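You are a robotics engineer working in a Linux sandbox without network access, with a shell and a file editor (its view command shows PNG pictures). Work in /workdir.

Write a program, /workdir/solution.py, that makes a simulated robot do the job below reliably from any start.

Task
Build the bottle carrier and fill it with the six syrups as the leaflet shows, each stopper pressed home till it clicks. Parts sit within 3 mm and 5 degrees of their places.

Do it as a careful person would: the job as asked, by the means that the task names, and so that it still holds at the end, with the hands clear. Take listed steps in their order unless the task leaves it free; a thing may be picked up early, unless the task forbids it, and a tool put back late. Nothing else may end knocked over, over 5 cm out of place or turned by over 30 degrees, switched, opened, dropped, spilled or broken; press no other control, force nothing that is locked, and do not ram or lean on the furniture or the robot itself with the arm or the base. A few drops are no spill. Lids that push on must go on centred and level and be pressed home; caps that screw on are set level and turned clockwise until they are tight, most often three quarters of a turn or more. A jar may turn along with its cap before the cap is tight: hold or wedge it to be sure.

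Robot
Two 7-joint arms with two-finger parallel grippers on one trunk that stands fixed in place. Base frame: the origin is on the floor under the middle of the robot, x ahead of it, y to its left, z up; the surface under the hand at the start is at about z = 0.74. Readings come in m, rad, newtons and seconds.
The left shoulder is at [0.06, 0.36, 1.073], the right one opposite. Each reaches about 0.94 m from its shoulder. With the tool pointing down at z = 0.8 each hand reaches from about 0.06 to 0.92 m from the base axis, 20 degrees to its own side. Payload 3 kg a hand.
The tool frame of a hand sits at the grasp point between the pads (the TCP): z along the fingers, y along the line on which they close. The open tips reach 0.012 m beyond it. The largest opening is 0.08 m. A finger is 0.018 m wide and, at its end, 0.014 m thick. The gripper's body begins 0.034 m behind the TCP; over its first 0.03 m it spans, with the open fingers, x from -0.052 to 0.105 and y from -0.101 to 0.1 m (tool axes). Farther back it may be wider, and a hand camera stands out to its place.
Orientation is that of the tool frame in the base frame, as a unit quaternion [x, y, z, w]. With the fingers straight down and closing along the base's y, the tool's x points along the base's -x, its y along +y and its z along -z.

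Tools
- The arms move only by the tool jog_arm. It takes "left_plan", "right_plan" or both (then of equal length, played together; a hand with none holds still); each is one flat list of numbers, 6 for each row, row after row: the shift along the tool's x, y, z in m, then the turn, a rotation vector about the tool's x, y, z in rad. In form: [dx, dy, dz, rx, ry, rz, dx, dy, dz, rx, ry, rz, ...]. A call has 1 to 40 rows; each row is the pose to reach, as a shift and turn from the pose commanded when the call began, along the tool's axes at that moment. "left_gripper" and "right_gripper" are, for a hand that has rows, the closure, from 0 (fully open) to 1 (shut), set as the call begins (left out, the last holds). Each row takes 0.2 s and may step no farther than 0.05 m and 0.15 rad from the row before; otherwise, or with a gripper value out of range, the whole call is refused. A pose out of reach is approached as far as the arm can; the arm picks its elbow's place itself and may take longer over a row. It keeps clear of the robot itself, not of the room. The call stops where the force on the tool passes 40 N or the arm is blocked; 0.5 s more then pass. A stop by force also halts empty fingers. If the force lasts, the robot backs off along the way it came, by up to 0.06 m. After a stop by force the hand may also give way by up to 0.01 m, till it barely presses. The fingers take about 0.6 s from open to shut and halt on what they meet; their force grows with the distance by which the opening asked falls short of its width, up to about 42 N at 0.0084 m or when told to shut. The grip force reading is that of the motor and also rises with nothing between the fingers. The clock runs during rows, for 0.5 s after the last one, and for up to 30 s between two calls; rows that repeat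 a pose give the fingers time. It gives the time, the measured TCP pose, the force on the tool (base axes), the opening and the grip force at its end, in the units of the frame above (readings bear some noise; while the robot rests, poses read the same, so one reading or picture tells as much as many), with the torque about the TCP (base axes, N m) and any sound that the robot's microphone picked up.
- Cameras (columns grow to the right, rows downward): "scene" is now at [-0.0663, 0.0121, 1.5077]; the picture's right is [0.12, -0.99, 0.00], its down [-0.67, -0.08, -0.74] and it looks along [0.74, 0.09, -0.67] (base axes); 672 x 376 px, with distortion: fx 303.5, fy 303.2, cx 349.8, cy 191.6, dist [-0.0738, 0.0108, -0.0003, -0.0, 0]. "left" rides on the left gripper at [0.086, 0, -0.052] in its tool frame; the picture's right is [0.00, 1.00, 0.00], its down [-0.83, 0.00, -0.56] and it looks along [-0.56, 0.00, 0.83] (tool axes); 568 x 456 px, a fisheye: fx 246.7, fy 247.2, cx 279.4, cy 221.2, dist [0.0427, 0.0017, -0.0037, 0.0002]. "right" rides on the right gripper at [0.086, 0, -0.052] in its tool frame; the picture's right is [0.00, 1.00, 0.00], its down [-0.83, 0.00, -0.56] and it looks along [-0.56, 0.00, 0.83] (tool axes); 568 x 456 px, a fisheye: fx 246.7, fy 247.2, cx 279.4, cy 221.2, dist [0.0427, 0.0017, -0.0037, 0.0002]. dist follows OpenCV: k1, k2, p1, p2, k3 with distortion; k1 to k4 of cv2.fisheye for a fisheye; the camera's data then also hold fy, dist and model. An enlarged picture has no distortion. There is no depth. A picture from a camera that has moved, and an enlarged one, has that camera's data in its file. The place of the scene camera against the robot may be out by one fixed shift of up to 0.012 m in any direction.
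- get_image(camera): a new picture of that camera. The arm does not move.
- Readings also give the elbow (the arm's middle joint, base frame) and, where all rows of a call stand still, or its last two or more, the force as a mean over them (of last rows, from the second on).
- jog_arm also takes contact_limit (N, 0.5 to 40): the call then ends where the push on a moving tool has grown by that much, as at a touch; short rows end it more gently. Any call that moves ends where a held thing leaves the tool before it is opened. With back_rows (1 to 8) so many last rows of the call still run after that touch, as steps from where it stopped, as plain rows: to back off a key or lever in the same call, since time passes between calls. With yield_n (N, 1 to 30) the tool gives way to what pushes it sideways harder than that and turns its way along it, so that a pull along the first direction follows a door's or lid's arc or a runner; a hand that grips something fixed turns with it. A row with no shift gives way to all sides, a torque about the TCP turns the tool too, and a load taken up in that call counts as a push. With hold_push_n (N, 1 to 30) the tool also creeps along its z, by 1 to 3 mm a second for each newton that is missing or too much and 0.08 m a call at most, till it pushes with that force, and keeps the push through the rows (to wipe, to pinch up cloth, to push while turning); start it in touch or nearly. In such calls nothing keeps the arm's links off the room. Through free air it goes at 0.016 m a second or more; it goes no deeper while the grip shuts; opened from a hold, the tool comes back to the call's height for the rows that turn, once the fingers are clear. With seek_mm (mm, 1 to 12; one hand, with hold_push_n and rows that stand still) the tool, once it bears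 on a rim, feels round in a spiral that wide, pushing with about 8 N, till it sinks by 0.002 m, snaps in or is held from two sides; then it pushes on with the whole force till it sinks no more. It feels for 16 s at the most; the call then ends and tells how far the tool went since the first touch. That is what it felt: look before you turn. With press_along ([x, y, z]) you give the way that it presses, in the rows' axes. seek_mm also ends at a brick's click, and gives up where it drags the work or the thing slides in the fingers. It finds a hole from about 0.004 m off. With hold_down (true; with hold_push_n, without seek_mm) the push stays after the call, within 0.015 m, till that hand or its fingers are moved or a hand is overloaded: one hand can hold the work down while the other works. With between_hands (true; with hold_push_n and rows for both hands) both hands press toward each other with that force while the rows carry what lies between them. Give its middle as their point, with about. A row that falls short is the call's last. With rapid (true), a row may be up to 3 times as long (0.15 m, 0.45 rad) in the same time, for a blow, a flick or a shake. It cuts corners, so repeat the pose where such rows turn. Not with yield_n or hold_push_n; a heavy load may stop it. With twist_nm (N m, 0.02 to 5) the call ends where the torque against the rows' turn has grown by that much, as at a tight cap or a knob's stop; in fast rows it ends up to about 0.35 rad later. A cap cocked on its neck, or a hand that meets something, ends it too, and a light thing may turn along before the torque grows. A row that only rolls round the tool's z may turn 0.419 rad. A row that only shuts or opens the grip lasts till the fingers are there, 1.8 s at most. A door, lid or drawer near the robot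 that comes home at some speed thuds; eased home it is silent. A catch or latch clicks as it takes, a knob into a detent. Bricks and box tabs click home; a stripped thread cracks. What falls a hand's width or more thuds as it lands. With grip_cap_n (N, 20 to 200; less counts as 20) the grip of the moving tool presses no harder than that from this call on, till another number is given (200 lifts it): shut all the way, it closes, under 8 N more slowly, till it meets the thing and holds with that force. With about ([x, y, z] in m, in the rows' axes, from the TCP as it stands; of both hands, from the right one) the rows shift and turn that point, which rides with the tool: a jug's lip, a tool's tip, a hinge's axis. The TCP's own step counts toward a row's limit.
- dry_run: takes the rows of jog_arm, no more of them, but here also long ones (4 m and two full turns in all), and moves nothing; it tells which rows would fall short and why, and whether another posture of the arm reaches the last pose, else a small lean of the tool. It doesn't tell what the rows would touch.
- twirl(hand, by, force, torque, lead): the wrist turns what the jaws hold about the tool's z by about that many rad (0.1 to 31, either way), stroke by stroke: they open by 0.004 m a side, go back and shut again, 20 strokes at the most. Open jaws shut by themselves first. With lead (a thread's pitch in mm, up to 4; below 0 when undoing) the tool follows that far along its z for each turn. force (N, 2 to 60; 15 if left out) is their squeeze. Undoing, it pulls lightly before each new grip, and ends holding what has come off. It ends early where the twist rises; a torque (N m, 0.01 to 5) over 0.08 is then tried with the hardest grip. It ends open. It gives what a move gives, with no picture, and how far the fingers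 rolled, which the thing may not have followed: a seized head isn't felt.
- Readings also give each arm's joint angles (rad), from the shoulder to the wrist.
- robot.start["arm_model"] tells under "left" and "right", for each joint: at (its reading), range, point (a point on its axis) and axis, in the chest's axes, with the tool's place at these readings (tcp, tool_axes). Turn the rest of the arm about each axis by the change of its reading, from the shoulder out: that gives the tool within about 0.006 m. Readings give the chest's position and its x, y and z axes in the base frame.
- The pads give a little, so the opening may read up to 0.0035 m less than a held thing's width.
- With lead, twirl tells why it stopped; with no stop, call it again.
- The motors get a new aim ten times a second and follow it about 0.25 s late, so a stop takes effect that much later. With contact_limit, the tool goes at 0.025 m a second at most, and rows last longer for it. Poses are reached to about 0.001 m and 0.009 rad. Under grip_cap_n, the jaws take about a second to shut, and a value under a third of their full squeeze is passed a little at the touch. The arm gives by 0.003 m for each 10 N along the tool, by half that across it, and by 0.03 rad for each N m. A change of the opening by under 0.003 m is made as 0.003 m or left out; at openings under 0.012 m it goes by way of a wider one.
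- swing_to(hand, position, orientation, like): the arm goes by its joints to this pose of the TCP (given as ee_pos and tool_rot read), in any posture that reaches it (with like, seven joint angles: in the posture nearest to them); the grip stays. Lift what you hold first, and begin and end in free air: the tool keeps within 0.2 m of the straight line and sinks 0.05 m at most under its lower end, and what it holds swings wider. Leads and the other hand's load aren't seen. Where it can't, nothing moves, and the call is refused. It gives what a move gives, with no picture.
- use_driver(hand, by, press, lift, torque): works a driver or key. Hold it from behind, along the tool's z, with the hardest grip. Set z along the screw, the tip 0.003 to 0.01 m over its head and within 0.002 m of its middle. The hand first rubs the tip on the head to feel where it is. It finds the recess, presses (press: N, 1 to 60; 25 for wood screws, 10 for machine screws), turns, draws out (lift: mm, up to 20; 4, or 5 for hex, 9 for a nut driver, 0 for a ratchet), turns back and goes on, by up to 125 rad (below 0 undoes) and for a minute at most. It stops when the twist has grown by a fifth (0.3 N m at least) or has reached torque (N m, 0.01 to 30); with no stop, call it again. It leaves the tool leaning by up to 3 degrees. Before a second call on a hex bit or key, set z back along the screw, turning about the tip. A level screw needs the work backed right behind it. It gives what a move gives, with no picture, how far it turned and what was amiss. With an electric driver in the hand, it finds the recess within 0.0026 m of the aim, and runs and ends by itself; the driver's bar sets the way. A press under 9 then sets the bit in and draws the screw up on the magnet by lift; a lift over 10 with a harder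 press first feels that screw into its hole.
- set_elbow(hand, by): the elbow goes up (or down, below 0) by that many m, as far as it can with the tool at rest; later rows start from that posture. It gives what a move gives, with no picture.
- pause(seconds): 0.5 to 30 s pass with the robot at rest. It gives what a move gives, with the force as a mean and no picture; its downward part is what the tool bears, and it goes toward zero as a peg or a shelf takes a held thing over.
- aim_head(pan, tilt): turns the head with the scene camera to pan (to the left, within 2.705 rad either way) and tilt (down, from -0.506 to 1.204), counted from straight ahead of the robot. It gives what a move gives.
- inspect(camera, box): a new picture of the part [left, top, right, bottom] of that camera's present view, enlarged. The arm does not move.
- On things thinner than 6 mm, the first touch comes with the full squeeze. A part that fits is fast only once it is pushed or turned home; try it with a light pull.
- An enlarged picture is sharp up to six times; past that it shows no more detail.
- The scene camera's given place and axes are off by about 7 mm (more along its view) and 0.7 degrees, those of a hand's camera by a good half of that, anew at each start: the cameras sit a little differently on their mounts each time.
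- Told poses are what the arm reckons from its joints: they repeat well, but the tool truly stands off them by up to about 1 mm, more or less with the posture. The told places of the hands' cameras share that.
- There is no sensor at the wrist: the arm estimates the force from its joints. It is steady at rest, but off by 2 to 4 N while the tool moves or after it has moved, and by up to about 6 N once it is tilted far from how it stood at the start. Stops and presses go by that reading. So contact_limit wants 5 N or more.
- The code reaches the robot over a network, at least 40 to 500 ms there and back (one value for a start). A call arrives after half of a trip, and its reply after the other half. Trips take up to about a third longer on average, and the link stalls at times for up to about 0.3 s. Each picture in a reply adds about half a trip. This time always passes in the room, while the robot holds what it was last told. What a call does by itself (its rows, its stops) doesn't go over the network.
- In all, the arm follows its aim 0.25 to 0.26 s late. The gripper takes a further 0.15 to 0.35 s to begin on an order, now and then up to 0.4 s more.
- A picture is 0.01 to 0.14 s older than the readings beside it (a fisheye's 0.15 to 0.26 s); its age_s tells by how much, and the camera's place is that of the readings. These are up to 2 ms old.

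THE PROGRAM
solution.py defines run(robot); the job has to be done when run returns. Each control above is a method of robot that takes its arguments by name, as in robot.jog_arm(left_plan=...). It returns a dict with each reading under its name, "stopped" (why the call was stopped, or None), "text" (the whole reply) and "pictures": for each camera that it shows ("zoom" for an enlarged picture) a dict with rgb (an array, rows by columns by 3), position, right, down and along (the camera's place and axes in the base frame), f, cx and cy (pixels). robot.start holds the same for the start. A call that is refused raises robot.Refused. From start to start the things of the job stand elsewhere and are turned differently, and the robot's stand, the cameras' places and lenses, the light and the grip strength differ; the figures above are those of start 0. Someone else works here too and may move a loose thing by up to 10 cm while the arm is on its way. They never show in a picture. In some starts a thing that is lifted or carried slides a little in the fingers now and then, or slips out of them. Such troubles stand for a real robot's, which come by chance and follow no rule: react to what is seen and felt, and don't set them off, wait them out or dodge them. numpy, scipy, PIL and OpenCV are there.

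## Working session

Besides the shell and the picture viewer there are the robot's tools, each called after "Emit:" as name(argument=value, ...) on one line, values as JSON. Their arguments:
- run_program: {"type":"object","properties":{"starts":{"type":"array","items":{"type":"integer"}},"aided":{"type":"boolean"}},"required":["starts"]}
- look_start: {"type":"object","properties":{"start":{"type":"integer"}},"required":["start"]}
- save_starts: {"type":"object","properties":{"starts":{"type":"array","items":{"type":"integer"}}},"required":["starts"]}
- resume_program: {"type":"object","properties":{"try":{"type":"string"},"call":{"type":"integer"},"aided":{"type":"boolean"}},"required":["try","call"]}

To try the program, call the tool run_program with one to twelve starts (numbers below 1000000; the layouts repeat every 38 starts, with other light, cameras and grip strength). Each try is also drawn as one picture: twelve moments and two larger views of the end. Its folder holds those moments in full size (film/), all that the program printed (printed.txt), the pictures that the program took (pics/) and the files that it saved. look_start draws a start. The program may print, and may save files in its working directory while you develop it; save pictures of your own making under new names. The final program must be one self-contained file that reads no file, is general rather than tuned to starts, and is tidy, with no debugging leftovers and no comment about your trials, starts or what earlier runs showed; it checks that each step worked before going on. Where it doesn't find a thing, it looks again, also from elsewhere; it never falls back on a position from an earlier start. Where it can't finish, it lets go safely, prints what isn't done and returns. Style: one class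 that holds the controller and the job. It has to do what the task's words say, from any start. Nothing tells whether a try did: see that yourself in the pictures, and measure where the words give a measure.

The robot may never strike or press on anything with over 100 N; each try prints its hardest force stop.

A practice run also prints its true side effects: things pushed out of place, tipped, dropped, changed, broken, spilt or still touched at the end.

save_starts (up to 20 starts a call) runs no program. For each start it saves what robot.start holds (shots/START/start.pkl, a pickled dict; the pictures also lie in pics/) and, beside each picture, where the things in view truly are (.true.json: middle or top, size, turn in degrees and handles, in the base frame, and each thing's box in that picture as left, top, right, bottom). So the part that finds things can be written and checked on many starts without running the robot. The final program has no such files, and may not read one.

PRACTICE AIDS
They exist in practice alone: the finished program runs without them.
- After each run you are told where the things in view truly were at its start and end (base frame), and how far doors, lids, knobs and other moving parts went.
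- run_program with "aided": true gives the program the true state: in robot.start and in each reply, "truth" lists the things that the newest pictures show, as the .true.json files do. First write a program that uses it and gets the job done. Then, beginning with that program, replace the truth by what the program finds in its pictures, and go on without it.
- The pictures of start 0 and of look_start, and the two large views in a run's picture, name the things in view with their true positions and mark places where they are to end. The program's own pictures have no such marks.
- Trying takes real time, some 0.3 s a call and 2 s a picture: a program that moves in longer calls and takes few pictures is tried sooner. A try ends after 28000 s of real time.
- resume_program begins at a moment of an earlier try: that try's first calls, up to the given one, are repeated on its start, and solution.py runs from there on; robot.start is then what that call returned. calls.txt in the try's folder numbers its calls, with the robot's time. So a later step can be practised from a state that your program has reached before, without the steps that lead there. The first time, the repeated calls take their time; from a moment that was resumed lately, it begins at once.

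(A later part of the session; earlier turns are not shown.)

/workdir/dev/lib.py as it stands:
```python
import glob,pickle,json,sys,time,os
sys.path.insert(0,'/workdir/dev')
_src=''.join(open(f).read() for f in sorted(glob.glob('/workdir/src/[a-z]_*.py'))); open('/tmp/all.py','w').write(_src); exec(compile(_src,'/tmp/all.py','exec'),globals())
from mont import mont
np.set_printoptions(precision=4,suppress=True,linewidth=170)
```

```bash
cd /workdir && cat src/h_job.py
```

```text
    # --------------------------------------------------------------------------- the job

    def place_crate(self):
        """Sets the crate across the front of the gap between the trays, where both arms reach it."""
        trays, crate = [middle_of(tray) for tray in self.all_of("tray")], self.crate
        if len(trays) < 2:
            raise Mishap("a tray is not to be seen")
        inside = [slot.part for slot in self.slots if slot.part]
        around, outline = self.obstacles(crate, *inside), SHAPES["crate"].points + Z * 0.006
        middle = np.mean(trays, axis=0)
        nearest, handiest = max(0.64, middle[0] - 0.12), np.clip(0.08 - middle[1], -0.025, 0.025)
        goals = [pose((nearest + x, middle[1] + y, TABLE), Z * PI / 2)
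                 for x in (0, 0.025, 0.05, 0.075) for y in (handiest, 0, -handiest)]
        goal = max(goals, key=lambda goal: clearance(around, apply(goal, outline), 0.005))
        if not inside and (norm((crate.pose - goal)[:2, 3]) > 0.015 or abs(crate.pose[0, 0]) > 0.08):
            self.carry_crate(goal)
        if not inside and crate.pose[1, 0] < 0:
            crate.pose = crate.pose @ turn(Z, PI)

    def carry_crate(self, goal):
        crate = self.crate
        plan = min((self.plan_pick(hand, crate, FITTINGS["crate"].grasps, goal) for hand in HANDS), key=lambda plan: plan.cost)
        if plan.cost == np.inf:
            raise Mishap("the crate can't be reached")
        self.pick(plan)
        hand, start = plan.hand, crate.pose
        first, last = (tool_coords(hand, where @ crate.grasp)[5] for where in (start, plan.end))
        way = [pose((1 - k) * start[:3, 3] + k * (plan.end[:3, 3] + Z * 0.02), Z * (heading_of(start) + k * (last - first)))
               for k in np.linspace(0.1, 1, 10)]
        if self.move(hand, *[where @ crate.grasp for where in way], step=0.01):
            raise Mishap("the crate did not get to its place")
        self.move(hand, plan.end @ crate.grasp, step=0.002, contact_limit=8)
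        self.release(hand, 0.06)
        if not self.sight(crate, [self.look_at(hand, crate)]):
            raise Mishap("the crate is not where it was set down")

    def empty_hands(self):
        """Puts down what is still held, forgets what was lost, and lifts the hands."""
        for hand in HANDS:
            part = self.loads[hand]
            if self.holds(hand):
                self.put_down(hand, [part.origin, *self.free_places(hand, part.kind, KINDS[part.kind].rests[0][0])])
            elif part:
                part.pose, self.loads[hand] = part.origin, None
        for hand in HANDS:
            if self.aims[hand][2, 3] < 1.08:
                self.move(hand, raised(self.aims[hand], 1.08), rests=0)

    def build(self):
        """Does the job. After a mishap it takes stock and goes on, unless one step fails again and again."""
        for hand in HANDS:
            self.calibrate(hand)
        failures = []
        while self.open_slots() and failures.count(len(self.open_slots())) < 5:
            try:
                self.empty_hands()
                self.survey()
                self.place_crate()
                for slot in self.open_slots():
                    self.fill(slot)
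            except (Mishap, self.robot.Refused) as mishap:
                print(f"Trouble: {mishap}.")
                failures.append(len(self.open_slots()))
        with suppress(Mishap, self.robot.Refused):
            self.empty_hands()
            for hand in HANDS:
                self.park(hand)
        for slot in self.open_slots():
            print(f"Not done: a {slot.kind} is not fitted.")

    def open_slots(self):
        return [slot for slot in self.slots if not slot.part]


def run(robot):
    Builder(robot).build()
```

```bash
cd /workdir && cat src/b_shapes.py src/c_vision.py
```

```text
# ------------------------------------------------------------------------------------ shapes
# Edges are arrays of samples, each with a point, a tangent and the normals of its two faces.
# Sizes are given in mm.

def line(start, end, first, second, spacing=4.0):
    start, end = np.array(start, float), np.array(end, float)
    count = max(1, round(norm(end - start) / spacing))
    points = start + np.outer((np.arange(count) + 0.5) / count, end - start)
    return np.array([[p * MM, unit(end - start), first, second] for p in points], float)


def circle(radius, z, first, second, count=32):
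    """A round edge about the z axis; first and second are normals as (outward, along z)."""
    angles = (np.arange(count) + 0.5) * 2 * PI / count
    out = np.column_stack([np.cos(angles), np.sin(angles), 0 * angles])
    return np.stack([(out * radius + Z * z) * MM, np.cross(Z, out),
                     out * first[0] + Z * first[1], out * second[0] + Z * second[1]], 1)


def moved(edges, matrix):
    result = edges @ matrix[:3, :3].T
    result[:, 0] += matrix[:3, 3]
    return result


def prism(section, ys, ends=True, spacing=4.0):
    """Edges of a section, given anticlockwise in x and z, that is drawn out along y."""
    corners = np.array([(x, 0, z) for x, z in section], float)
    following = np.roll(corners, -1, 0)
    normals = unit(np.cross(Y, following - corners))
    edges = []
    for i, (corner, after, normal) in enumerate(zip(corners, following, normals)):
        if normals[i - 1] @ (after - corner) < 0:
            edges.append(line(corner + Y * ys[0], corner + Y * ys[1], normals[i - 1], normal,
                              min(spacing, (ys[1] - ys[0]) / 3)))
        for y, face in zip(ys, (-Y, Y)) if ends else ():
            edges.append(line(corner + Y * y, after + Y * y, face, normal, spacing))
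    return np.vstack(edges)


def rims(profile):
    """The convex round edges of a solid whose profile is a list of (radius, z)."""
    steps = unit(np.diff(profile, axis=0))
    normals = steps[:, ::-1] * (1, -1)
    return np.vstack([circle(*profile[i], normals[i - 1], normals[i])
                      for i in range(1, len(steps)) if normals[i - 1] @ steps[i] < 0])


def limbs(profile, eye):
    """The edges at which the sides of a round solid turn away from the eye."""
    edges, eye = [np.empty((0, 4, 3))], eye / MM
    toward, distance = np.arctan2(eye[1], eye[0]), np.hypot(eye[0], eye[1])
    for (r0, z0), (r1, z1) in zip(profile, profile[1:]):
        if z1 - z0 < 2:
            continue
        cosine = (r0 + (r1 - r0) / (z1 - z0) * (eye[2] - z0)) / max(distance, 1e-9)
        for sign in (-1, 1) if abs(cosine) < 1 else ():
            angle = toward + sign * np.arccos(cosine)
            out = np.array([np.cos(angle), np.sin(angle), 0])
            start, end = out * r0 + Z * z0, out * r1 + Z * z1
            sight = unit(eye - start)
            edges.append(line(start, end, sight, -sight, np.clip((z1 - z0) / 12, 1.2, 5)))
    return np.vstack(edges)


def shape(solids, edges=None, profile=None, creases=True):
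    edges = rims(profile) if edges is None else edges
    low, high = np.sort(edges[:, 0], axis=0)[[0, -1]]
    frame, size = max(zip(*solids), key=lambda solid: solid[1][:3].prod())
    core = np.random.default_rng(0).uniform(-1, 1, (40, 3)) * np.where(size[:3] > 0.03, 0.93, 0.55) * size[:3]
    return Record(solids=solids, edges=edges, profile=profile, creases=creases, corners=box_corners(low, high),
                  middle=(low + high) / 2, points=surface_points(solids, 12 * MM), core=apply(inv(frame), core))


def crate_shape():
    def wall(x0, x1, bevel):
        return [(x0, 0), (x1, 0), (x1, 60 - bevel), (x1 - bevel, 60), (x0 + bevel, 60), (x0, 60 - bevel)]

    def above(edges, height):
        return edges[edges[:, 0, 2] > height * MM]

    side = moved(prism(wall(61, 69, 1.2), (-116, 116), False), turn(Z, PI / 2))
    half = np.vstack([
        side[(side[:, 0, 2] > 0.05) | (side[:, 0, 1] > 0.065)],
        above(prism(wall(93.4, 97.4, 1.2), (-59, 59), False), 50),
        above(moved(prism(wall(25.4, 60, 1.2), (-109, -99), False, 2), turn(Z, PI / 2)), 50),
        above(moved(prism(wall(-60, -25.4, 1.2), (-109, -99), False, 2), turn(Z, PI / 2)), 50),
        line((110.2, -24, 60), (110.2, 24, 60), -X, Z, 3),
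        line((118, -60, 60), (118, 60, 60), X, Z, 3), line((118, -67, 0), (118, 67, 0), X, -Z),
        line((118, 69, 2), (118, 69, 57), X, Y), line((118, -69, 2), (118, -69, 57), X, -Y),
        moved(circle(4.5, 118, (0, 1), (0, -1), 20), pose(Z * 0.038, Y * PI / 2))])
    solids = union(block((-118, 118), (61, 69), (0, 59)), block((93.4, 97.4), (-61, 61), (0, 59)),
                   block((110.2, 118), (-61, 61), (0, 60)), block((97, 111), (25.4, 61), (0, 59)),
                   block((97, 111), (-25.4, -61), (0, 59)))
    return shape(union(solids, placed(solids, turn(Z, PI)), block((-118, 118), (-69, 69), (0, 8))),
                 np.vstack([half, moved(half, turn(Z, PI))]), creases=False)


def divider_shape(half, top_slots, bottom_slots):
    bottom = [(x + dx, z) for x in bottom_slots for dx, z in
              ((-5.4, 0), (-3.4, 2), (-3.4, 36), (3.4, 36), (3.4, 2), (5.4, 0))]
    top = [(x + dx, z) for x in top_slots for dx, z in
           ((5.4, 72), (3.4, 70), (3.4, 36), (-3.4, 36), (-3.4, 70), (-5.4, 72))]
    section = [(-half, 0), *bottom, (half, 0), (half, 58), (half - 4, 68), (half - 14, 72), *top,
               (14 - half, 72), (4 - half, 68), (-half, 58)]
    solids = union(block((-half, half), (-3, 3), (0, 58)), block((10 - half, half - 10), (-3, 3), (0, 70.5)))
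    return shape(solids, prism(section, (-3, 3)))


def post_shape():
    edges = [prism([(-6, 0), (6, 0), (6, 240), (-6, 240)], (-25, 25), spacing=5.0)]
    for radius, height, count in ((4.7, 30, 20), (8.7, 218, 32)):
        for sign in (-1, 1):
            hole = circle(radius, 6, (0, 1), (-1, 0), count)
            edges.append(moved(hole, shift(z=height * MM) @ turn(Y, sign * PI / 2)))
    return shape(block((-6, 6), (-25, 25), (0, 240)), np.vstack(edges))


def bottle_shape():
    profile = [(0, 0), (24, 0), (27, 4), (27, 98), (23, 114), (13, 129), (13, 165), (0, 165)]
    edges = np.vstack([circle(13, 165, (0, 1), (1, 0), 48), circle(10.3, 165, (0, 1), (-1, 0), 32),
                       circle(27, 4, (1, 0), (0.8, -0.6))])
    return shape(union(cylinder(27, (0, 105)), cylinder(20, (105, 122)), cylinder(13, (122, 164))), edges, profile)


def tray_shape():
    outline = [(-170, 0), (170, 0), (170, 12), (-170, 12)]
    edges = np.vstack([prism(outline, (-125, 125), False, 8),
                       moved(prism([(x * 145 / 170, z) for x, z in outline], (-150, 150), False, 8), turn(Z, PI / 2))])
    rim = union(block((-170, 170), (141, 145), (0, 12)), block((166, 170), (-145, 145), (0, 12)))
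    solids = union(rim, placed(rim, turn(Z, PI)), block((-170, 170), (-145, 145), (0, 4)))
    return shape(solids, edges[edges[:, 0, 2] > 0], creases=True)


def finger_shape(gap):
    """The edges of both fingers that their camera sees, in the tool frame."""
    corners = np.array([
        (7.93, -0.21, 9.76), (7.98, 9.75, 9.91), (8.74, 9.4, -5.9), (8.71, -0.21, -5.82), (-8.73, 0, -5.85),
        (-8.81, 7.87, -6), (8.58, 8.22, -6.32), (9.91, 17.52, -22.47), (8.26, 14.4, 9.67), (8.13, 14.6, -6.19),
        (8.45, 15.74, -6.09), (9.96, 25.41, -22.76), (10.01, 25.39, -30.06), (-9.47, 8.46, -6.75),
        (-10.68, 16.17, -20.06)]) + Y * gap / 2 / MM
    pairs = ((0, 1), (1, 2), (2, 3), (4, 5), (1, 8), (8, 9), (10, 11), (11, 12), (6, 7), (13, 14))
    edges = np.vstack([line(0.88 * corners[a] + 0.12 * corners[b], 0.12 * corners[a] + 0.88 * corners[b], X, -X, 0.9)
                       for a, b in pairs])
    return shape(block((0, 0), (0, 0), (90, 90)), np.vstack([edges, edges * (1, -1, 1)]))


def finger_solids(gap):
    inner = gap / 2 / MM
    finger = union(block((-9, 9), (inner, inner + 14.6), (-6, 12)),
                   block((-10, 10), (inner + 8, inner + 21), (-15, -6)),
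                   block((-10.5, 10.5), (inner + 11, inner + 26), (-35, -15)))
    return union(finger, placed(finger, turn(Z, PI)))


def finger_points(gap):
    finger = ONE_FINGER + Y * gap / 2
    return np.vstack([finger, -finger * (1, 1, -1)])


def forearm_points(hand, tool):
    return apply(arm_posture(hand, tool)[1], FOREARM_POINTS)


ONE_FINGER = surface_points(tuple(array[:3] for array in finger_solids(0)), 6 * MM)
TABLE_TOP = block((400, 1400), (-1000, 1000), (600, TABLE / MM))
HAND_BODY = union(block((-21, 21), (-101, 101), (-105, -35)), block((-52, -21), (-22, 22), (-90, -45)))
CAMERA_BODY = union(placed(block((-15, 15), (-17, 17), (-12, 14)), pose((0.088, 0, -0.055), Y * -0.6)),
                    block((20, 80), (-8, 8), (-105, -60)))
WRIST = union(cylinder(48, (-160, -105)), cylinder(85, (-290, -160)))
HAND_POINTS = np.vstack([surface_points(union(HAND_BODY, CAMERA_BODY), 12 * MM), surface_points(WRIST, 25 * MM)])
FOREARM_POINTS = surface_points(union(cylinder(56, (-45, 125)), block((-200, 0), (-40, 40), (40, 125))), 22 * MM)
CAMERA_MOUNT = axes((0.086, 0, -0.052), (-0.5622, 0, 0.8271), Y)

SHAPES = {
    "crate": crate_shape(),
    "tray": tray_shape(),
    "long divider": divider_shape(92.5, (32, -32), ()),
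    "short divider": divider_shape(60.5, (), (0,)),
    "post": post_shape(),
    "rod": shape(cylinder(7.6, (0.5, 249.5)), profile=[(0, 0), (6, 0), (8, 2), (8, 248), (6, 250), (0, 250)]),
    "bottle": bottle_shape(),
    "stopper": shape(union(cylinder(8.6, (1, 15)), cylinder(13.4, (15.5, 28.5))), profile=[
        (0, 0), (7.5, 0), (9, 2), (9, 15), (12.7, 15), (14, 16.3), (14, 27.7), (12.7, 29), (0, 29)]),
    "peg": shape(union(cylinder(3.6, (1, 20)), cylinder(8.4, (20.5, 47.5))), profile=[
        (0, 0), (2.5, 0), (4, 3), (4, 20), (7.5, 20), (9, 21.5), (9, 46.5), (7.5, 48), (0, 48)]),
}


# ------------------------------------------------------------------------------------ vision

BINS = 8


def project(view, points):
    local = apply(inv(view.camera), points)
    return view.f * local[..., :2] / np.maximum(local[..., 2:], 1e-3) + view.centre


def sample(image, pixels):
    pixels = pixels.astype(np.float32)
    return cv2.remap(image, pixels[..., 0], pixels[..., 1], cv2.INTER_LINEAR, borderMode=cv2.BORDER_REPLICATE)


def direction_bins(normals):
    return np.round(np.arctan2(normals[..., 1], normals[..., 0]) * BINS / PI).astype(int) % BINS


def gradients(image):
    """Slopes across and down in the most telling colour, and a mask for each edge direction."""
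    across, down = (cv2.Sobel(image, cv2.CV_32F, *order) for order in ((1, 0), (0, 1)))
    best = (across ** 2 + down ** 2).argmax(2)[..., None]
    across, down = (np.take_along_axis(slope, best, 2)[..., 0] for slope in (across, down))
    angle = np.arctan2(down, across) * BINS / PI % BINS
    return across, down, [np.abs(np.abs(angle - i) - BINS / 2) > BINS / 2 - 0.9 for i in range(BINS)]


def edge_distances(image, least):
    """For each direction, how far every pixel is from an edge of that direction."""
    across, down, masks = gradients(image)
    edges = cv2.Canny((8 * across).astype(np.int16), (8 * down).astype(np.int16),
                      32 * least, 56 * least, L2gradient=True) > 0
    return np.array([cv2.distanceTransform((~(edges & mask)).astype(np.uint8), cv2.DIST_L2, 3) for mask in masks])


def make_view(picture, camera, hands, gains=1.0):
    """An enlarged picture with its camera's pose; hands are the solids that may block the sight."""
    image = cv2.GaussianBlur((picture["rgb"] * gains).astype(np.float32), (0, 0), 0.9)
    grain = np.percentile(np.abs(image[2:] - image[:-2]).max(2), 35)
    least = max(2.2, 3.0 * grain)
    return Record(image=image, camera=camera, f=picture["f"], hands=hands, least=least,
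                  centre=np.array([picture["cx"], picture["cy"]]), distances=edge_distances(image, least))


def fisheye_box(lens, camera, points, margin):
    """The box in the picture of a hand camera that holds the points."""
    local = apply(inv(camera), points)
    angle = np.minimum(np.arctan2(norm(local[:, :2], axis=1), local[:, 2]), 0.95)
    radius = angle * np.polyval([*lens["dist"][::-1], 1], angle ** 2)
    pixels = lens["f"] * radius[:, None] * unit(local[:, :2]) + (lens["cx"], lens["cy"])
    size = np.array(lens["rgb"].shape[1::-1])
    low = np.clip(pixels.min(0) - margin, 0, size - 40)
    return [int(value) for value in (*low, *np.clip(pixels.max(0) + margin, low + 40, size))]


def visible_edges(model, where, view, others):
    """Points of the model's edges that the view shows, their pixels, and the edges' normals there."""
    eye = apply(inv(where), view.camera[:3, 3])
    edges = model.edges if model.profile is None else np.vstack([model.edges, limbs(model.profile, eye)])
    facing = (edges[:, 2:] * unit(eye - edges[:, :1])).sum(2)
    shown = facing.max(1) > 0.02 if model.creases else (facing.max(1) > 0.003) & (facing.min(1) < 0.003)
    edges = moved(edges[shown], where)
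    pixels = project(view, edges[:, 0])
    along = project(view, edges[:, 0] + edges[:, 1] * MM) - pixels
    scale = view.f * MM / norm(edges[:, 0] - view.camera[:3, 3], axis=1)
    keep = (pixels > 4).all(1) & (pixels < np.array(view.image.shape[1::-1]) - 5).all(1)
    keep &= norm(along, axis=1) > 0.15 * scale
    keep &= ~hidden_by(union(placed(model.solids, where), view.hands, *others), edges[:, 0], view.camera[:3, 3])
    return edges[keep, 0], pixels[keep], unit(along[keep])[:, ::-1] * (1, -1)


def pixel_slopes(view, points, pivot):
    """How the pixels of points move with a shift along, and a turn about, each axis of pivot."""
    arms = points - pivot[:3, 3]
    motions = [np.broadcast_to(axis, arms.shape) for axis in pivot[:3, :3].T]
    motions += [np.cross(axis, arms) for axis in pivot[:3, :3].T]
    return (project(view, points + 1e-5 * np.array(motions)) - project(view, points)).transpose(1, 2, 0) / 1e-5


def nearest_edges(view, pixels, normals, reach):
    """Offset along each normal of the best edge within reach pixels, and that edge's strength."""
    steps = np.arange(-reach - 1.5, reach + 1.6, 0.5)
    track = pixels[:, None] + steps[:, None] * normals[:, None]
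    sideways = (normals[:, ::-1] * (1, -1))[:, None]
    colours = sum(sample(view.image, track + k * sideways) for k in (-1.5, 0, 1.5)) / 3
    slope = norm(colours[:, 4:] - colours[:, :-4], axis=2)
    before, at, after, steps = slope[:, :-2], slope[:, 1:-1], slope[:, 2:], steps[3:-3]
    peaks = np.where((at >= before) & (at > after), at, 0)
    best = np.arange(len(pixels)), (np.sqrt(peaks) * np.exp(-0.7 * (steps / reach) ** 2)).argmax(1)
    bend = np.minimum(before[best] - 2 * at[best] + after[best], -1e-6)
    return steps[best[1]] + np.clip(0.25 * (before[best] - after[best]) / bend, -0.25, 0.25), peaks[best]


def coarse_step(sights, pivot, spread):
    """Annealed random search for the motion that lays the most model edges on picture edges."""
    slopes = [pixel_slopes(view, points, pivot) * spread for view, points, _, _ in sights]
    across = np.vstack([np.einsum("nij,ni->nj", slope, sight[3]) for slope, sight in zip(slopes, sights)])
    information = across.T @ across / len(across)
    random = np.random.default_rng(0)
    trials = random.normal(size=(1200, 6)) * random.uniform(0.3, 1.3, (1200, 1))
    trials[0] = 0
    for width in np.geomspace(max(2.5, 0.25 * np.sqrt(np.trace(information))), 1.5, 6):
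        score = -0.004 * len(across) * (trials ** 2).sum(1)
        for (view, _, pixels, normals), slope in zip(sights, slopes):
            spots = (pixels + 0.5 + (trials @ slope.reshape(-1, 6).T).reshape(len(trials), -1, 2)).astype(int)
            spots = np.clip(spots, 0, np.array(view.image.shape[1::-1]) - 1)
            gaps = view.distances[direction_bins(normals), spots[..., 1], spots[..., 0]]
            score += (1 / (1 + (gaps / width) ** 2)).sum(1)
        best = trials[np.argsort(-score)[:25]]
        scatter = np.linalg.cholesky(inv(information / width ** 2 + 1.5 * np.eye(6)))
        noise = random.normal(size=(500, 6)) @ scatter.T * random.uniform(0.1, 0.8, (500, 1))
        trials = np.vstack([best, np.repeat(best, 20, 0) + noise])
    return best[0] * spread


def fit(model, guess, views, spread, pivot=None, others=(), search=True):
    """Pose of the model that suits the views, and the share of its visible edges that was found.

    spread tells how far the guess may be out along and about the axes of pivot, which is by
    default a level frame at the middle of the model.
    """
    pivot = pose(apply(guess, model.middle)) if pivot is None else pivot
    spread, motion, where, share = np.array(spread, float), np.zeros(6), guess, 0.0
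    for reach in ((None,) if search else ()) + (4, 3, 2, 2):
        sights = [(view, *visible_edges(model, where, view, others)) for view in views]
        sights = [sight for sight in sights if len(sight[1])]
        if sum(len(sight[1]) for sight in sights) < 12:
            return where, 0.0
        if reach is None:
            motion = coarse_step(sights, pivot, spread)
        else:
            frame = pivot @ pose(motion[:3])
            slopes = np.vstack([np.einsum("nij,ni->nj", pixel_slopes(view, points, frame), normals)
                                for view, points, _, normals in sights]) * spread
            offsets, strengths = np.hstack([np.array(nearest_edges(view, pixels, normals, reach)) / [[1], [view.least]]
                                            for view, _, pixels, normals in sights])
            trust = np.clip((strengths - 1) / 3, 0, 1) * min(1.0, 60 / len(offsets)) / 0.5 ** 2
            step = np.zeros(6)
            for _ in range(4):
                weights = trust / (1 + ((offsets - slopes @ step) / (0.35 * reach)) ** 2) ** 2
                step = np.linalg.solve(slopes.T * weights @ slopes + np.eye(6),
                                       slopes.T * weights @ offsets - motion / spread)
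            motion = motion + step * spread
            share = np.mean((np.abs(offsets - slopes @ step) < 1.2) & (strengths > 1.3))
        where = pivot @ pose(motion[:3], motion[3:]) @ inv(pivot) @ guess
    return where, share
```

```bash
cd /workdir && cat src/d_search.py; ls runs | tail -30; ls dev; cat dev/dbg.py dev/res.py dev/slip.py
```

```text
# ------------------------------------------------------------------------------------ search

CELL, LAYER, BORDER, OUTLINE = 1.5 * MM, 4 * MM, 150, 64
GRID = np.stack(np.meshgrid(np.arange(0.5, 1.02, CELL), np.arange(-0.66, 0.74, CELL)), -1)
WOOD = (190, 148, 88)
# Ranges of hue (degrees), saturation and brightness after the white balance.
COLOURS = {
    "teal": ((95, 210), (0.08, 1), (0, 9)), "grey": ((-60, 300), (0, 0.36), (0, 9)),
    "light wood": ((28, 52), (0.28, 0.75), (0.15, 9)), "dark wood": ((8, 31.5), (0.3, 0.85), (0, 0.95)),
    "raspberry": ((-30, 25), (0.45, 1), (0, 9)), "quince": ((28, 52), (0.55, 1), (0, 9)),
    "mint": ((55, 130), (0.3, 1), (0, 9)),
}
SYRUPS = ("mint", "quince", "raspberry")


def standing(height, sweep):
    return [(shift(z=TABLE + height * MM), sweep)]


def lying(kind, heights, sweep, tilt=(0, 0, 0)):
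    return [(pose((0, 0, TABLE + height * MM), tilt) @ turn(Y, PI / 2) @ pose(-SHAPES[kind].middle), sweep)
            for height in heights]


def sort(count, colours, rests, lean, sure=0.5):
    return Record(count=count, colours=colours, rests=rests, lean=lean, sure=sure)


# How many there are of each kind, their colours, the ways in which they rest with the angle
# through which each has to be tried, how far they may lean from those, and the merit from which
# a find is sure.
KINDS = {
    "crate": sort(1, ["teal"], standing(0, PI), 0.0015),
    "tray": sort(2, ["grey"], standing(-2, PI), 0.002, 0.35),
    "long divider": sort(1, ["light wood"], standing(4, PI), 0.03),
    "short divider": sort(2, ["light wood"], standing(4, PI), 0.03),
    "post": sort(2, ["light wood"], lying("post", (7, 22), PI) + lying("post", (18,), 2 * PI, X * 0.28)
                 + lying("post", (18,), 2 * PI, Y * 0.08), 0.12),
    "rod": sort(1, ["dark wood"], lying("rod", (10, 24), PI), 0.03),
    "bottle": sort(6, SYRUPS, standing(4, 0), 0.005),
    "peg": sort(2, ["dark wood"], lying("peg", (11, 21), 2 * PI), 0.04),
    "stopper": sort(6, ["dark wood"], standing(4, 0) + [rest for tilt in (-0.7, -0.3, 0.1, 0.5, 1.2, 1.5)
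                                                        for rest in lying("stopper", (18,), 2 * PI, Y * tilt)], 0.03),
}


def white_balance(views):
    """Gains that give the table's wood a standard colour."""
    colours = np.vstack([view.image[::4, ::4].reshape(-1, 3) for view in views])
    red, green, blue = (colours + 1).T
    wood = colours[(blue < 0.85 * green) & (green < 1.1 * red) & (green > 0.6 * red)]
    return WOOD / np.median(wood, axis=0)


def colour_masks(image):
    tones = cv2.cvtColor(image / 255, cv2.COLOR_RGB2HSV)
    tones[..., 0] -= 360 * (tones[..., 0] > 300)
    return {name: cv2.inRange(tones, *np.transpose(ranges).astype(float)) > 0 for name, ranges in COLOURS.items()}


def colour_of(kind, where, views, others):
    """The colour of its kind that the part shows most, and on what share of what is in sight."""
    points, pixels = apply(where, SHAPES[kind].core), [np.zeros((1, 3), np.float32)]
    for view in views:
        spots = project(view, points)
        seen = ((spots > 0) & (spots < view.image.shape[1::-1])).all(1)
        seen &= ~hidden_by(union(view.hands, *others), points, view.camera[:3, 3])
        pixels.append(sample(view.image, spots[None])[0, seen])
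    masks = colour_masks(np.vstack(pixels)[None])
    return max(((name, masks[name].mean()) for name in KINDS[kind].colours), key=lambda item: item[1])


def evidence(views, height):
    """How strongly the views show edges of each direction, then each colour, in a level plane."""
    total = np.zeros((BINS + len(COLOURS), *GRID.shape[:2]), np.float32)
    weights = np.full(GRID.shape[:2], 0.3, np.float32)
    for view in views:
        aside = GRID[:, :1, 1] - view.camera[1, 3]
        rows = slice(*np.flatnonzero(np.abs(aside) < 0.75 * (view.camera[2, 3] - height) + 0.05)[[0, -1]])
        pixels = project(view, np.dstack([GRID[rows], np.full(GRID[rows].shape[:2], height)]))
        inside = ((pixels > 3) & (pixels < np.array(view.image.shape[1::-1]) - 4)).all(2)
        weight = (inside / (1 + (aside[rows] / 0.2) ** 2)).astype(np.float32)
        image = sample(view.image, pixels)
        across, down, masks = gradients(image)
        contrast = (across ** 2 + down ** 2) / (cv2.blur(image[..., 1], (9, 9)) + 40) ** 2
        edges = [cv2.dilate(contrast / (contrast + 0.08) * mask, np.ones((3, 3))) for mask in masks]
        total[:, rows] += weight * np.array([*edges, *colour_masks(image).values()])
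        weights[rows] += weight
    return np.pad((255 * total / weights).astype(np.uint8), ((0, 0), (BORDER, BORDER), (BORDER, BORDER)))


def outline(model, rest):
    """Points and level normals of the edges that a resting model shows from straight above."""
    above = Record(camera=axes((0, 0, 4), -Z, X), f=3200, centre=np.array([500, 500]),
                   image=np.empty((1000, 1000, 0)), hands=TABLE_TOP)
    points, _, normals = visible_edges(model, rest, above, ())
    chosen = np.linspace(0, len(points) - 1, OUTLINE).astype(int)
    return points[chosen], normals[chosen] * (1, -1)


def likely_poses(kind, layer, count):
    """The poses on the table at which the views suit a part of that kind most, best first."""
    model, size, poses = SHAPES[kind], GRID.shape[:2], []
    best, choice = np.zeros(size, np.uint16), np.zeros(size, np.uint16)
    colours = [BINS + list(COLOURS).index(name) for name in KINDS[kind].colours]
    for rest, sweep in KINDS[kind].rests:
        points, normals = outline(model, rest)
        core = apply(rest, model.core[:OUTLINE // 3])
        paint = layer(round(core[:, 2].mean() / LAYER))[colours].max(0)
        layers = [layer(round(z / LAYER)) for z in points[:, 2]]
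        steps = max(1, int(sweep * norm(points[:, :2], axis=1).max() / 0.0045))
        for spin in (turn(Z, sweep * i / steps) for i in range(steps)):
            maps = [edges[i] for edges, i in zip(layers, direction_bins(normals @ spin[:2, :2].T))] + [paint] * len(core)
            score = np.zeros(size, np.uint16)
            for found, (x, y, _) in zip(maps, np.round(apply(spin, [*points, *core]) / CELL).astype(int) + BORDER):
                score += found[y:y + size[0], x:x + size[1]]
            choice[score > best] = len(poses)
            best = np.maximum(best, score)
            poses.append(spin @ rest)
    peaks = np.argwhere(best >= np.maximum(cv2.dilate(best, np.ones((11, 11))), 0.3 * 255 * OUTLINE))
    peaks = sorted(map(tuple, peaks), key=best.__getitem__, reverse=True)[:count]
    return [(best[peak] / 255 / 85, shift(*GRID[peak]) @ poses[choice[peak]]) for peak in peaks]


def end_for_end(kind):
    return pose(2 * SHAPES[kind].middle, X * PI)


def solids_of(parts):
    return [placed(SHAPES[part.kind].solids, part.pose) for part in parts]


def middle_of(part):
    return apply(part.pose, SHAPES[part.kind].middle)


def corners_of(part):
    return apply(part.pose, SHAPES[part.kind].corners)


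def surroundings(part):
    """The room in which a loose part may be by now, if someone has moved it."""
    corners = corners_of(part) / MM
    return block(*np.transpose([corners.min(0) - (100, 100, 0), corners.max(0) + (100, 100, 0)]))


def overlap(part, other):
    if (part.kind == "tray") != (other.kind == "tray"):
        return False
    inset = apply(part.pose, SHAPES[part.kind].points)
    inset += 0.1 * (middle_of(part) - inset)
    return np.mean(distance_to(solids_of([other])[0], inset) < 0.5 * MM) > 0.12


def measure(kind, guess, views, others, play):
    """The part that suits the views best near the guess, with a score of at most 1."""
    model, upright = SHAPES[kind], guess[2, 2] > 0.9
    lean = 0.2 if kind == "stopper" and not upright else KINDS[kind].lean
    spin = 1e-4 if upright and model.profile else play / norm(model.corners[0] - model.middle)
    where, share = fit(model, guess, views, (play, play, 0.001 + min(lean, 0.12) / 20, lean, lean, spin), others=others)
    where = shift(z=max(0.0, TABLE - apply(where, model.points)[:, 2].min())) @ where
    colour, coloured = colour_of(kind, where, views, others)
    return Record(kind=kind, pose=where, colour=colour, share=share, score=share * min(1.0, coloured / 0.8))


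def views_of(views, where):
    return [view for view in views if abs(view.camera[1, 3] - where[1, 3]) < 0.36]


def find_parts(views, known, former, doubts, bold):
    """The parts that the views show besides the known ones; if bold, also those that are not sure.

    They are sought all over the table and where the former ones were. What looks like one of the
    doubts counts for less.
    """
    def missing(kind):
        return KINDS[kind].count - sum(part.kind == kind for part in parts)

    def take(least):
        for part in sorted(found, key=lambda part: -part.merit):
            if missing(part.kind) and part.merit > least(part) and not any(overlap(part, other) for other in parts):
                parts.append(part)

    layer, parts, found = cache(lambda level: evidence(views, level * LAYER)), list(known), []
    for kind in filter(missing, KINDS):
        others = solids_of(part for part in parts if part.kind != "tray")
        guesses = [(part.match, part.pose) for part in former if part.kind == kind]
        for match, guess in guesses + likely_poses(kind, layer, 2 * missing(kind) + 6):
            for variant in (np.eye(4), end_for_end(kind))[:1 + (kind == "post")]:
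                part = measure(kind, guess @ variant, views_of(views, guess), others, 3 * MM)
                doubted = sum(doubt.kind == kind and overlap(part, doubt) for doubt in doubts)
                part.match, part.merit = match, match * part.score ** 0.5 * 0.85 ** doubted
                found.append(part)
        take(lambda part: KINDS[part.kind].sure)
    if bold:
        take(lambda part: 0.3)
    return parts[len(known):]
014_start2
014_start6
015_start0
015_start6
016_start6
017_start6
018_start6
019_start0
019_start10
019_start15
019_start3
020_start10
021_start1
021_start2
021_start4
021_start5
021_start6
021_start7
022_start46
022_start47
022_start49
022_start5
022_start50
022_start51
022_start52
022_start6
023_start0
024_start16
024_start51
025_start16
_probe.py
_res.py
arm.py
base.py
cal1.pkl
cal1.py
cal2.pkl
cal2.py
cal5.py
cal6.py
col2.py
crop.py
dbg.py
det.py
det2.py
det3.py
e1.py
e2.py
fake.py
fit0.py
fits.py
grid.py
hsv.py
lg.sh
lib.py
meas.py
mont.py
moved.py
ov1.py
parts0.pkl
parts1.pkl
parts10.pkl
parts11.pkl
parts12.pkl
parts13.pkl
parts14.pkl
parts15.pkl
parts19.pkl
parts2.pkl
parts3.pkl
parts4.pkl
parts5.pkl
parts6.pkl
parts7.pkl
parts8.pkl
parts9.pkl
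plan.py
reach.py
refit.py
res.py
rescue.py
s1.py
show.py
slip.py
sm.py
sub.py
syr.py
t.py
t1.py
t2.py
t3.py
why.py


# ---- development layer
import pickle, time, json, builtins, traceback, copy
np.set_printoptions(precision=4, suppress=True, linewidth=200)
LOGF = open('log.txt', 'w')
def log(*a):
    builtins.print(*a, file=LOGF, flush=True)
def print(*a):
    if not (a[0].startswith('Not done') and SPY.nd): builtins.print(*a, f'@{SPY.n}')
    SPY.nd |= a[0].startswith('Not done'); log('!!', *a)
def fmt(T): return f"{(T[:3,3]*1000).round(1)}{(rotvec_of(T)*1000).round(0)}".replace('  ', ' ')
SPY = Record(near=None, nd=False, n=0, truth=None, clock=0, views=[], fits=[], states={}, reads=[])
class Spy:
    def __init__(s, robot): s.r = robot; s.start = robot.start; SPY.truth = robot.start.get('truth')
    def __getattr__(s, name):
        f = getattr(s.r, name)
        if name == 'Refused': return f
        def g(**k):
            r = f(**k); SPY.n += 1; SPY.truth = r.get('truth', SPY.truth); SPY.clock = r.get('clock', SPY.clock)
            if name != 'inspect': SPY.reads.append(dict({a: b for a, b in r.items() if a not in ('pictures', 'text', 'truth', 'arm_model')}, n=SPY.n, name=name, moved=[h for h in HANDS if h + '_plan' in k or k.get('hand') == h]))
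            if name in ('set_elbow', 'swing_to'):
                h = k['hand']; T = pose(r[h+'_ee_pos'], Rotation.from_quat(r[h+'_tool_rot']).as_rotvec())
                sw = min(np.arange(-2, 2.4, .02), key=lambda a: norm(arm_posture(h, T, a)[0] - r[h+'_elbow']))
                log(f"#{SPY.n} t{SPY.clock} {h[0]} {name} {k.get('by', 0):.3f} -> swivel {np.degrees(sw):.0f} {r[h+'_ee_pos']} q{r[h+'_joint angles']}", r['stopped'] or '', *[l for l in r['text'].split('\n') if l and not l.startswith(('clock', 'left', 'right', 'chest', 'head', 'truth'))])
            if name == 'jog_arm':
                for h in HANDS:
                    if h + '_plan' in k:
                        o = {a.replace('contact_limit', 'cl').replace(h + '_gripper', 'g'): round(b, 2) if isinstance(b, float) else b for a, b in k.items() if 'plan' not in a and 'along' not in a}
                        known = ('clock', 'left', 'right', 'chest', 'head', 'truth')
                        extra = [l.replace('the force on the tool changed by as much as was asked', 'TOUCH').split('; the commanded')[0] for l in r['text'].split('\n') if l and not l.startswith(known)]
                        log(f"#{SPY.n} t{SPY.clock} {h[0]} n{len(k[h+'_plan'])//6} {r[h+'_ee_pos']} F{r[h+'_force']} g{r[h+'_finger_gap']*1000:.1f}/{r[h+'_finger_force']}".replace(', ', ' '), o or '', *extra)
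            return r
        return g
_make_view, _fit = make_view, fit
def make_view(picture, camera, hands, gains=1.0):
    v = _make_view(picture, camera, hands, gains); v.n = len(SPY.views)
    SPY.views.append(dict(picture={k: picture[k] for k in ('f', 'cx', 'cy')}, camera=camera, hands=hands, gains=gains, call=SPY.n))
    return v
def fit(model, guess, views, spread, pivot=None, others=(), search=True):
    where, share = _fit(model, guess, views, spread, pivot, others, search)
    who = [f.name for f in traceback.extract_stack()]
    if 'find_parts' not in who and 'calibrate' not in who and 'survey' not in who:
        kind = next(k for k, m in SHAPES.items() if m is model)
        SPY.fits.append(dict(kind=kind, guess=guess, views=[v.n for v in views], spread=spread, pivot=pivot, others=union(*others) if others else None, where=where, share=share))
        P = pose(apply(guess, model.middle)) if pivot is None else pivot
        line = f"   fit{len(SPY.fits)-1} {kind} {'side ' if 'side_view' in who else '' if 'sight_rod' in who else 'in hand ' if pivot is not None else ''}{share:.2f} d{fmt(inv(P) @ where @ inv(guess) @ P)}"
        if 'sight' not in who and 'sight_load' not in who: log(line)
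        elif SPY.near is None: SPY.near = line, share
        else: log(line + ' FAR' if share > SPY.near[1] + (0.03 if 'sight' in who else 0.12) else SPY.near[0]); SPY.near = None
    return where, share
def traced(name):
    f = getattr(Builder, name)
    def g(self, *a, **k):
        if name in ('place_crate', 'fill'):
            SPY.states[SPY.n] = copy.deepcopy({k: v for k, v in vars(self).items() if k not in ('robot', 'lenses')}); SPY.states[SPY.n]['readings'].pop('pictures', None); SPY.states[SPY.n]['lenses'] = self.lenses
        d = [getattr(x, 'kind', x if isinstance(x, str) else '') for x in a]
        if name == 'pick': p = a[0]; d = [p.hand, p.part.kind, f'cost {p.cost:.2f} slope {np.degrees(p.held.slope):.0f}', (p.held.pose[:3, 3] * 1000).round(1), tool_coords(p.hand, p.start @ p.held.pose).round(2), f'stretch {stretch(p.hand, p.start @ p.held.pose):.3f}']
        log('==', name, f'@{SPY.n}', *d)
        r = f(self, *a, **k)
        if name == 'survey': log('  ', *[f"{p.kind[:5]}{(middle_of(p)*1000).round().astype(int)}{p.match*p.score**.5:.2f}" for p in self.parts])
        return r
    setattr(Builder, name, g)
for _n in ('survey', 'place_crate', 'watch', 'pick', 'hand_over', 'insert', 'fill', 'put_down', 'press', 'review', 'carry_crate', 'drag_clear'):
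    if hasattr(Builder, _n): traced(_n)
def verdict(b):
    T = b.robot.get_image(camera='scene').get('truth')
    if not T: return
    T = T['things'] if isinstance(T, dict) else T
    c = next(t for t in T if 'crate' in t['name']); C = pose(np.array(c['centre']) - Z * .03, Z * np.radians(c['yaw']))
    if C[1, 0] < 0: C = C @ turn(Z, PI)
    out = []
    for t in T:
        S = [s for s in b.slots if s.kind in t['name'] and not s.on and (s.kind != 'bottle' or s.colour in t['name'])]
        if S:
            e = min((apply(inv(C), t['centre']) - apply(s.place, SHAPES[s.kind].middle) + Z * .0025 * (s.kind == 'bottle') for s in S), key=norm) * 1000
            out.append(f"{S[0].kind[:2]}{norm(e):.1f}" + (str(e.round(1)) if norm(e) > 1.9 else ''))
    log('TRUE', *out)
def finish(b):
    try: verdict(b)
    except Exception: log(traceback.format_exc())
    for p in b.parts:
        if p.kind != 'tray' and b.crate is not None: log('end', p.kind, fmt(inv(b.crate.pose) @ p.pose))
    pickle.dump(dict(views=SPY.views, fits=SPY.fits, states=SPY.states, reads=SPY.reads), open('views.pkl', 'wb'))
def run(robot):
    b = Builder(Spy(robot))
    try: job(b)
    except Exception: log(traceback.format_exc()); builtins.print(traceback.format_exc()[-400:])
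    finish(b)
def job(b): b.build()
# python3 dev/res.py RUN CALL [code] : builds solution.py that goes on from the state saved at that call
import sys,pickle,base64,glob,os,subprocess,json,zlib
sys.path.insert(0,'/workdir/dev')
from show import *
run=sys.argv[1]
if '_' not in run: run=os.path.basename(sorted(glob.glob(f'/workdir/runs/{int(run):03d}_*'))[0])
d=pickle.load(open(f'/workdir/runs/{run}/views.pkl','rb'))
if len(sys.argv)<3: print({k:sum(s.part is not None for s in v['slots']) for k,v in d['states'].items()}); sys.exit()
st=d['states'][int(sys.argv[2])]
if 'lenses' not in st: st['lenses']=pickle.load(open(f"/workdir/shots/{run.split('start')[1]}/start.pkl",'rb'))['pictures']
st['lenses']={h:{k:(np.zeros(v.shape,np.uint8) if k=='rgb' else v) for k,v in st['lenses'][h].items()} for h in HANDS}
st['readings'].pop('pictures',None)
st.setdefault('seats',[placed(FITTINGS[p.kind].seat, variants(p.kind, p.pose)[0]) for p in d['states'][min(d['states'])]['parts'] if p.kind!='tray' and FITTINGS[p.kind].seat and middle_of(p)[2]>TABLE+.016])
open('/workdir/dev/_res.py','w').write(f'''
import base64, zlib
def run(robot):
    b = Builder.__new__(Builder); vars(b).update(pickle.loads(zlib.decompress(base64.b64decode({base64.b64encode(zlib.compress(pickle.dumps(st)))!r}))))
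    b.robot = Spy(robot); vars(b).setdefault('clicks', 0); SPY.n = {sys.argv[2]}
    for s, t in zip(b.slots, leaflet()):
        for k, v in vars(t).items():
            if k not in ('on', 'part', 'locked'): setattr(s, k, v)
    try:
        {sys.argv[3] if len(sys.argv)>3 else '[b.fill(s) for s in b.open_slots()]'}
    except Exception: log(traceback.format_exc()); builtins.print(traceback.format_exc()[-300:])
    finish(b)
''')
subprocess.run(['/workdir/build.sh','dev/dbg.py','dev/_res.py']); print(run,sys.argv[2])
# injects a slip at the first lift for chosen slots
_pick = Builder.pick
SLIPPED = set(); RNG = np.random.default_rng(1)
def pick(self, plan):
    _pick(self, plan)
    n = len(self.slots) - len(self.open_slots()); hand = plan.hand
    if plan.part.kind != 'crate' and n in SLIPS and n not in SLIPPED:
        SLIPPED.add(n); up = RNG.uniform(0, 0.025)
        log('== INJECT', plan.part.kind, round(up, 3))
        self.move(hand, shift(z=up) @ self.aims[hand], step=0.01, rests=0)
        try: self.move(hand, shift(z=0.03) @ self.aims[hand], step=0.005, gap=plan.part.width + 0.006)
        except Exception as e: log(e)
        self.move(hand, shift(z=0.03) @ self.aims[hand], gap=0, rests=4)
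        self.check_load(hand)
Builder.pick = pick
SLIPS = {0, 1, 3, 9, 10, 11, 12, 13, 14, 15, 17, 18, 19}
```

```bash
cd /workdir && cat dev/lg.sh; dev/lg.sh 025_start16 830 862 200; cat dev/fake.py | head -80
```

```text
#!/bin/bash
# dev/lg.sh RUN from_call to_call : part of a log
f=$(ls -d /workdir/runs/$1*/ | head -1)log.txt
awk -v a=$2 -v b=$3 '/^#/{n=substr($1,2)+0} n>=a && n<=b' $f | grep -v '^ *File\|\^\^\|~~\|^end' | sed 's/  */ /g; s/ t[0-9.]* / /; s/\[ /[/g' | cut -c1-${4:-230}
#831 r n6 [0.6004 -0.4696 1.0995] F[0.5 0.4 1.2] g79.9/0.1 {'g': 0.0}
#832 r set_elbow 0.047 -> swivel 45 [0.6002, -0.47, 1.0999] q[-1.871, 0.714, 1.848, 2.185, -0.819, 1.012, -2.8] 
#833 r n2 [0.6002 -0.4701 1.0999] F[0.2 -0.1 1.0] g79.9/0.1 
 crate[639 87 770]0.82 tray[736 424 752]0.58 tray[739 -206 752]0.52 long [640 86 784]0.64 short[640 55 784]0.69 short[639 119 784]0.69 bottl[672 22 833]0.73 bottl[607 151 832]0.72 bottl[608 21 833]0.7
== place_crate @834
== fill @834 stopper
== pick @834 left stopper cost 2.46 slope 40 [-7.3 0. 28.1] [0.83 0.3 0.77 -0.18 -0.3 -0.54] stretch 0.642
#835 r n26 [0.5352 -0.4776 1.1002] F[-1.5 0.0 0.2] g79.9/0.0 
#836 r n6 [0.5201 -0.4801 1.1] F[0.3 0.4 0.7] g79.9/0.2 
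#837 r set_elbow -0.050 -> swivel 42 [0.5205, -0.4796, 1.1] q[-2.047, 0.689, 2.005, 2.215, -0.639, 1.318, 0.253] 
#838 r n2 [0.5204 -0.4799 1.1001] F[0.5 0.5 0.7] g79.9/0.1 
#839 l n11 [0.8323 0.2988 0.8485] F[-2.0 1.1 -0.7] g48.1/0.1 {'g': 0.4}
#840 l n2 [0.832 0.3006 0.8179] F[-0.8 0.2 1.1] g48.1/0.0 
 fit0 stopper 0.68 d[0.7 -0.5 1. ][-17. 14. -3.]
#842 l n1 [0.8336 0.2996 0.7991] F[0.2 -0.1 1.0] g38.1/0.1 {'g': 0.53}
#843 l n9 [0.8334 0.3006 0.7689] F[-1.2 -1.5 1.5] g38.1/0.0 {'cl': 8}
#844 l n5 [0.8334 0.3005 0.7689] F[0.1 0.8 1.5] g26.6/40.4 {'g': 1.0}
#845 l n5 [0.8334 0.3003 0.7888] F[-0.5 0.0 -0.4] g26.6/39.4 
== insert @845 stopper 
#846 l n17 [0.7541 0.2305 0.9356] F[3.0 1.2 -1.1] g26.6/40.3 
#847 l set_elbow 0.030 -> swivel 44 [0.7533, 0.2294, 0.9354] q[-0.689, 0.949, 1.023, 1.567, -0.328, 0.956, 0.578] 
#848 l n12 [0.6747 0.159 0.9607] F[0.7 0.3 2.8] g26.6/40.0 
#849 l n2 [0.6747 0.159 0.9607] F[0.7 0.2 2.9] g26.6/40.1 
 fit2 stopper in hand 0.71 d[-0.8 -0. 2.2][0. 61. 0.]
 fit4 bottle 0.00 d[0. 0. 0.][-0. 0. 0.]
!! Trouble: the place of the stopper is not where it was.
== put_down @851 left 
#852 l n13 [0.753 0.2302 0.9656] F[-2.3 -1.1 0.9] g26.6/40.0 
#853 l n12 [0.8319 0.301 0.9663] F[-1.0 -1.4 0.0] g26.6/40.2 
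#854 l n6 [0.8318 0.3006 0.8003] F[-0.3 -0.4 0.3] g26.6/40.0 
#855 l n17 [0.8318 0.301 0.769] F[-0.8 -0.1 1.0] g26.6/40.2 {'cl': 6}
#856 l n5 [0.8318 0.301 0.769] F[-0.9 -0.2 1.0] g36.6/0.0 {'g': 0.54}
#857 l n4 [0.8203 0.3089 0.8012] F[-0.3 -0.1 -1.5] g36.6/0.1 
#858 l n7 [0.82 0.309 1.0794] F[0.0 0.1 -1.6] g36.6/0.1 
== survey @858
#859 l n25 [0.6761 0.1572 1.0993] F[-1.4 0.9 -0.3] g79.5/0.1 {'g': 0.0}
#860 l n1 [0.6696 0.1507 1.1002] F[0.0 1.1 1.5] g79.5/0.1 {'g': 0.0}
#861 l n2 [0.6696 0.1506 1.1004] F[-0.1 0.8 1.7] g79.5/0.1 
# kinematic stand-in: runs the whole job on surveyed layouts without physics or vision
from arm import *
import lib
class Robot:
    class Refused(Exception): pass
    def __init__(s):
        s.q={h:np.array(MODEL[h]['at']) for h in HANDS}; s.cmd={h:links(h,s.q[h])[2] for h in HANDS}; s.gap={h:.08 for h in HANDS}; s.t=0; s.n=0; s.ne=0; s.worst={}; s.tag=''
        s.start=dict(s.read(),pictures=None)
    def read(s):
        r=dict(stopped=None,heard='snap' if s.tag=='stopper' else None,text='')
        for h in HANDS:
            P,A,T=links(h,s.q[h]); r.update({h+'_ee_pos':T[:3,3],h+'_tool_rot':Rotation.from_matrix(T[:3,:3]).as_quat(),h+'_finger_gap':s.gap[h],h+'_force':[0,0,0],h+'_joint angles':list(s.q[h]),h+'_elbow':P[3]})
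        return r
    def note(s,k,v):
        if v<s.worst.get(k,(9,))[0]: s.worst[k]=(v,s.tag+str(s.idx))
    def jog_arm(s,**k):
        for h in HANDS:
            if h+'_plan' not in k: continue
            if h+'_gripper' in k: s.gap[h]=max((1-k[h+'_gripper'])*.08,s.width if k[h+'_gripper']==1 else 0)
            base=s.cmd[h]; rows=np.reshape(k[h+'_plan'],(-1,6)); s.t+=.2*len(rows)+.6; s.n+=1; assert len(rows)<=40
            for r in rows:
                G=base@pose(r[:3],r[3:]); d=inv(s.cmd[h])@G; assert norm(d[:3,3])<=.05 and norm(rotvec_of(d))<=.15,d
                far=norm(d[:3,3])>.003 or norm(rotvec_of(d))>.01
                s.cmd[h]=G; s.q[h]=goto(h,s.q[h],G); R=np.array(MODEL[h]['range'])
                if not far: continue
                m=np.minimum(s.q[h]-R[:,0],R[:,1]-s.q[h])
                for j in range(7): s.note(f'q{j+1}',m[j])
                parts=[p for p in s.b.parts if not any(p is l for l in s.b.loads.values()) and p.kind!='tray']
                s.note('fore',distance_to(forearm(h,s.q[h]),np.vstack([apply(p.pose,SHAPES[p.kind].points[::2]) for p in parts])).min())
                s.note('hand',clearance(s.b.obstacles(),apply(G,HAND_POINTS)))
                sw=swivel(h,s.q[h]); s.note('sw-',sw/100); s.note('sw+',-sw/100)
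        return s.read()
    def swing_to(s,hand,position,orientation,like):
        G=pose(position,Rotation.from_quat(orientation).as_rotvec()); q=np.array(like)
        q=follow(hand,q,G); s.q[hand]=q; s.cmd[hand]=G; return s.read()
    def set_elbow(s,hand,by):
        G=s.cmd[hand]; z=links(hand,s.q[hand])[0][3][2]+by; sg=np.sign(swivel(hand,s.q[hand]))
        sw=min(np.arange(0,2,.02),key=lambda a:abs(arm_posture(hand,G,sg*a)[0][2]-z)); s.q[hand]=set_swivel(hand,s.q[hand],sg*np.degrees(sw)); s.t+=2; s.n+=1; s.ne+=1; return s.read()
class B(Builder):
    def look(s,*a): return None
    def sight(s,*a): return True
    def sight_load(s,*a): return True
    def close_on(s,hand,part,held): s.robot.width=held.width; Builder.close_on(s,hand,part,held)
    def pick(s,p): s.robot.out.append(f"{p.part.kind[:2]}{p.cost:.1f}/{np.degrees(p.held.slope):.0f}"+(f'k{p.skew}' if p.skew else '')); Builder.pick(s,p)
    def side_view(s,p): return None
    def sight_rod(s,*a): return True
    def press(s,slot,part,held,beyond): s.robot.width=0; Builder.press(s,slot,part,held,beyond); part.pose=s.matching(slot,part.pose)
lib.fit=lambda m,g,*a,**k:(g,1.0); lib.log=lambda *a:0; lib.fmt=fmt
def play(parts,verbose=True):
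    r=Robot(); b=B(r); r.b=b; r.out=[]; r.idx=0; b.parts=parts; b.crate=b.parts[0]; t0=time.time()
    try:
        b.empty_hands(); b.park('left'); b.park('right'); r.worst={}; b.place_crate()
        for r.idx,sl in enumerate(b.slots): r.tag=sl.kind; b.fill(sl)
    except Mishap as m: r.out.append(f'XXX {m}')
    print(*r.out,f'{r.t:.0f}s/{r.n}/e{r.ne}/{time.time()-t0:.0f}s'); print('    ',*[f'{k}:{v*(1000 if k in("fore","hand") else 100):.0f}@{t}' for k,(v,t) in r.worst.items() if k[0]!='q' or v<.25])
if __name__=='__main__':
  for s in map(int,sys.argv[1:]):
    parts=pickle.load(open(f'/workdir/dev/parts{s}.pkl','rb'))
    for p in parts: p.pose=shift(z=max(0.0,TABLE-apply(p.pose,SHAPES[p.kind].points)[:,2].min()))@p.pose
    print(s,end=' '); play(parts)
```

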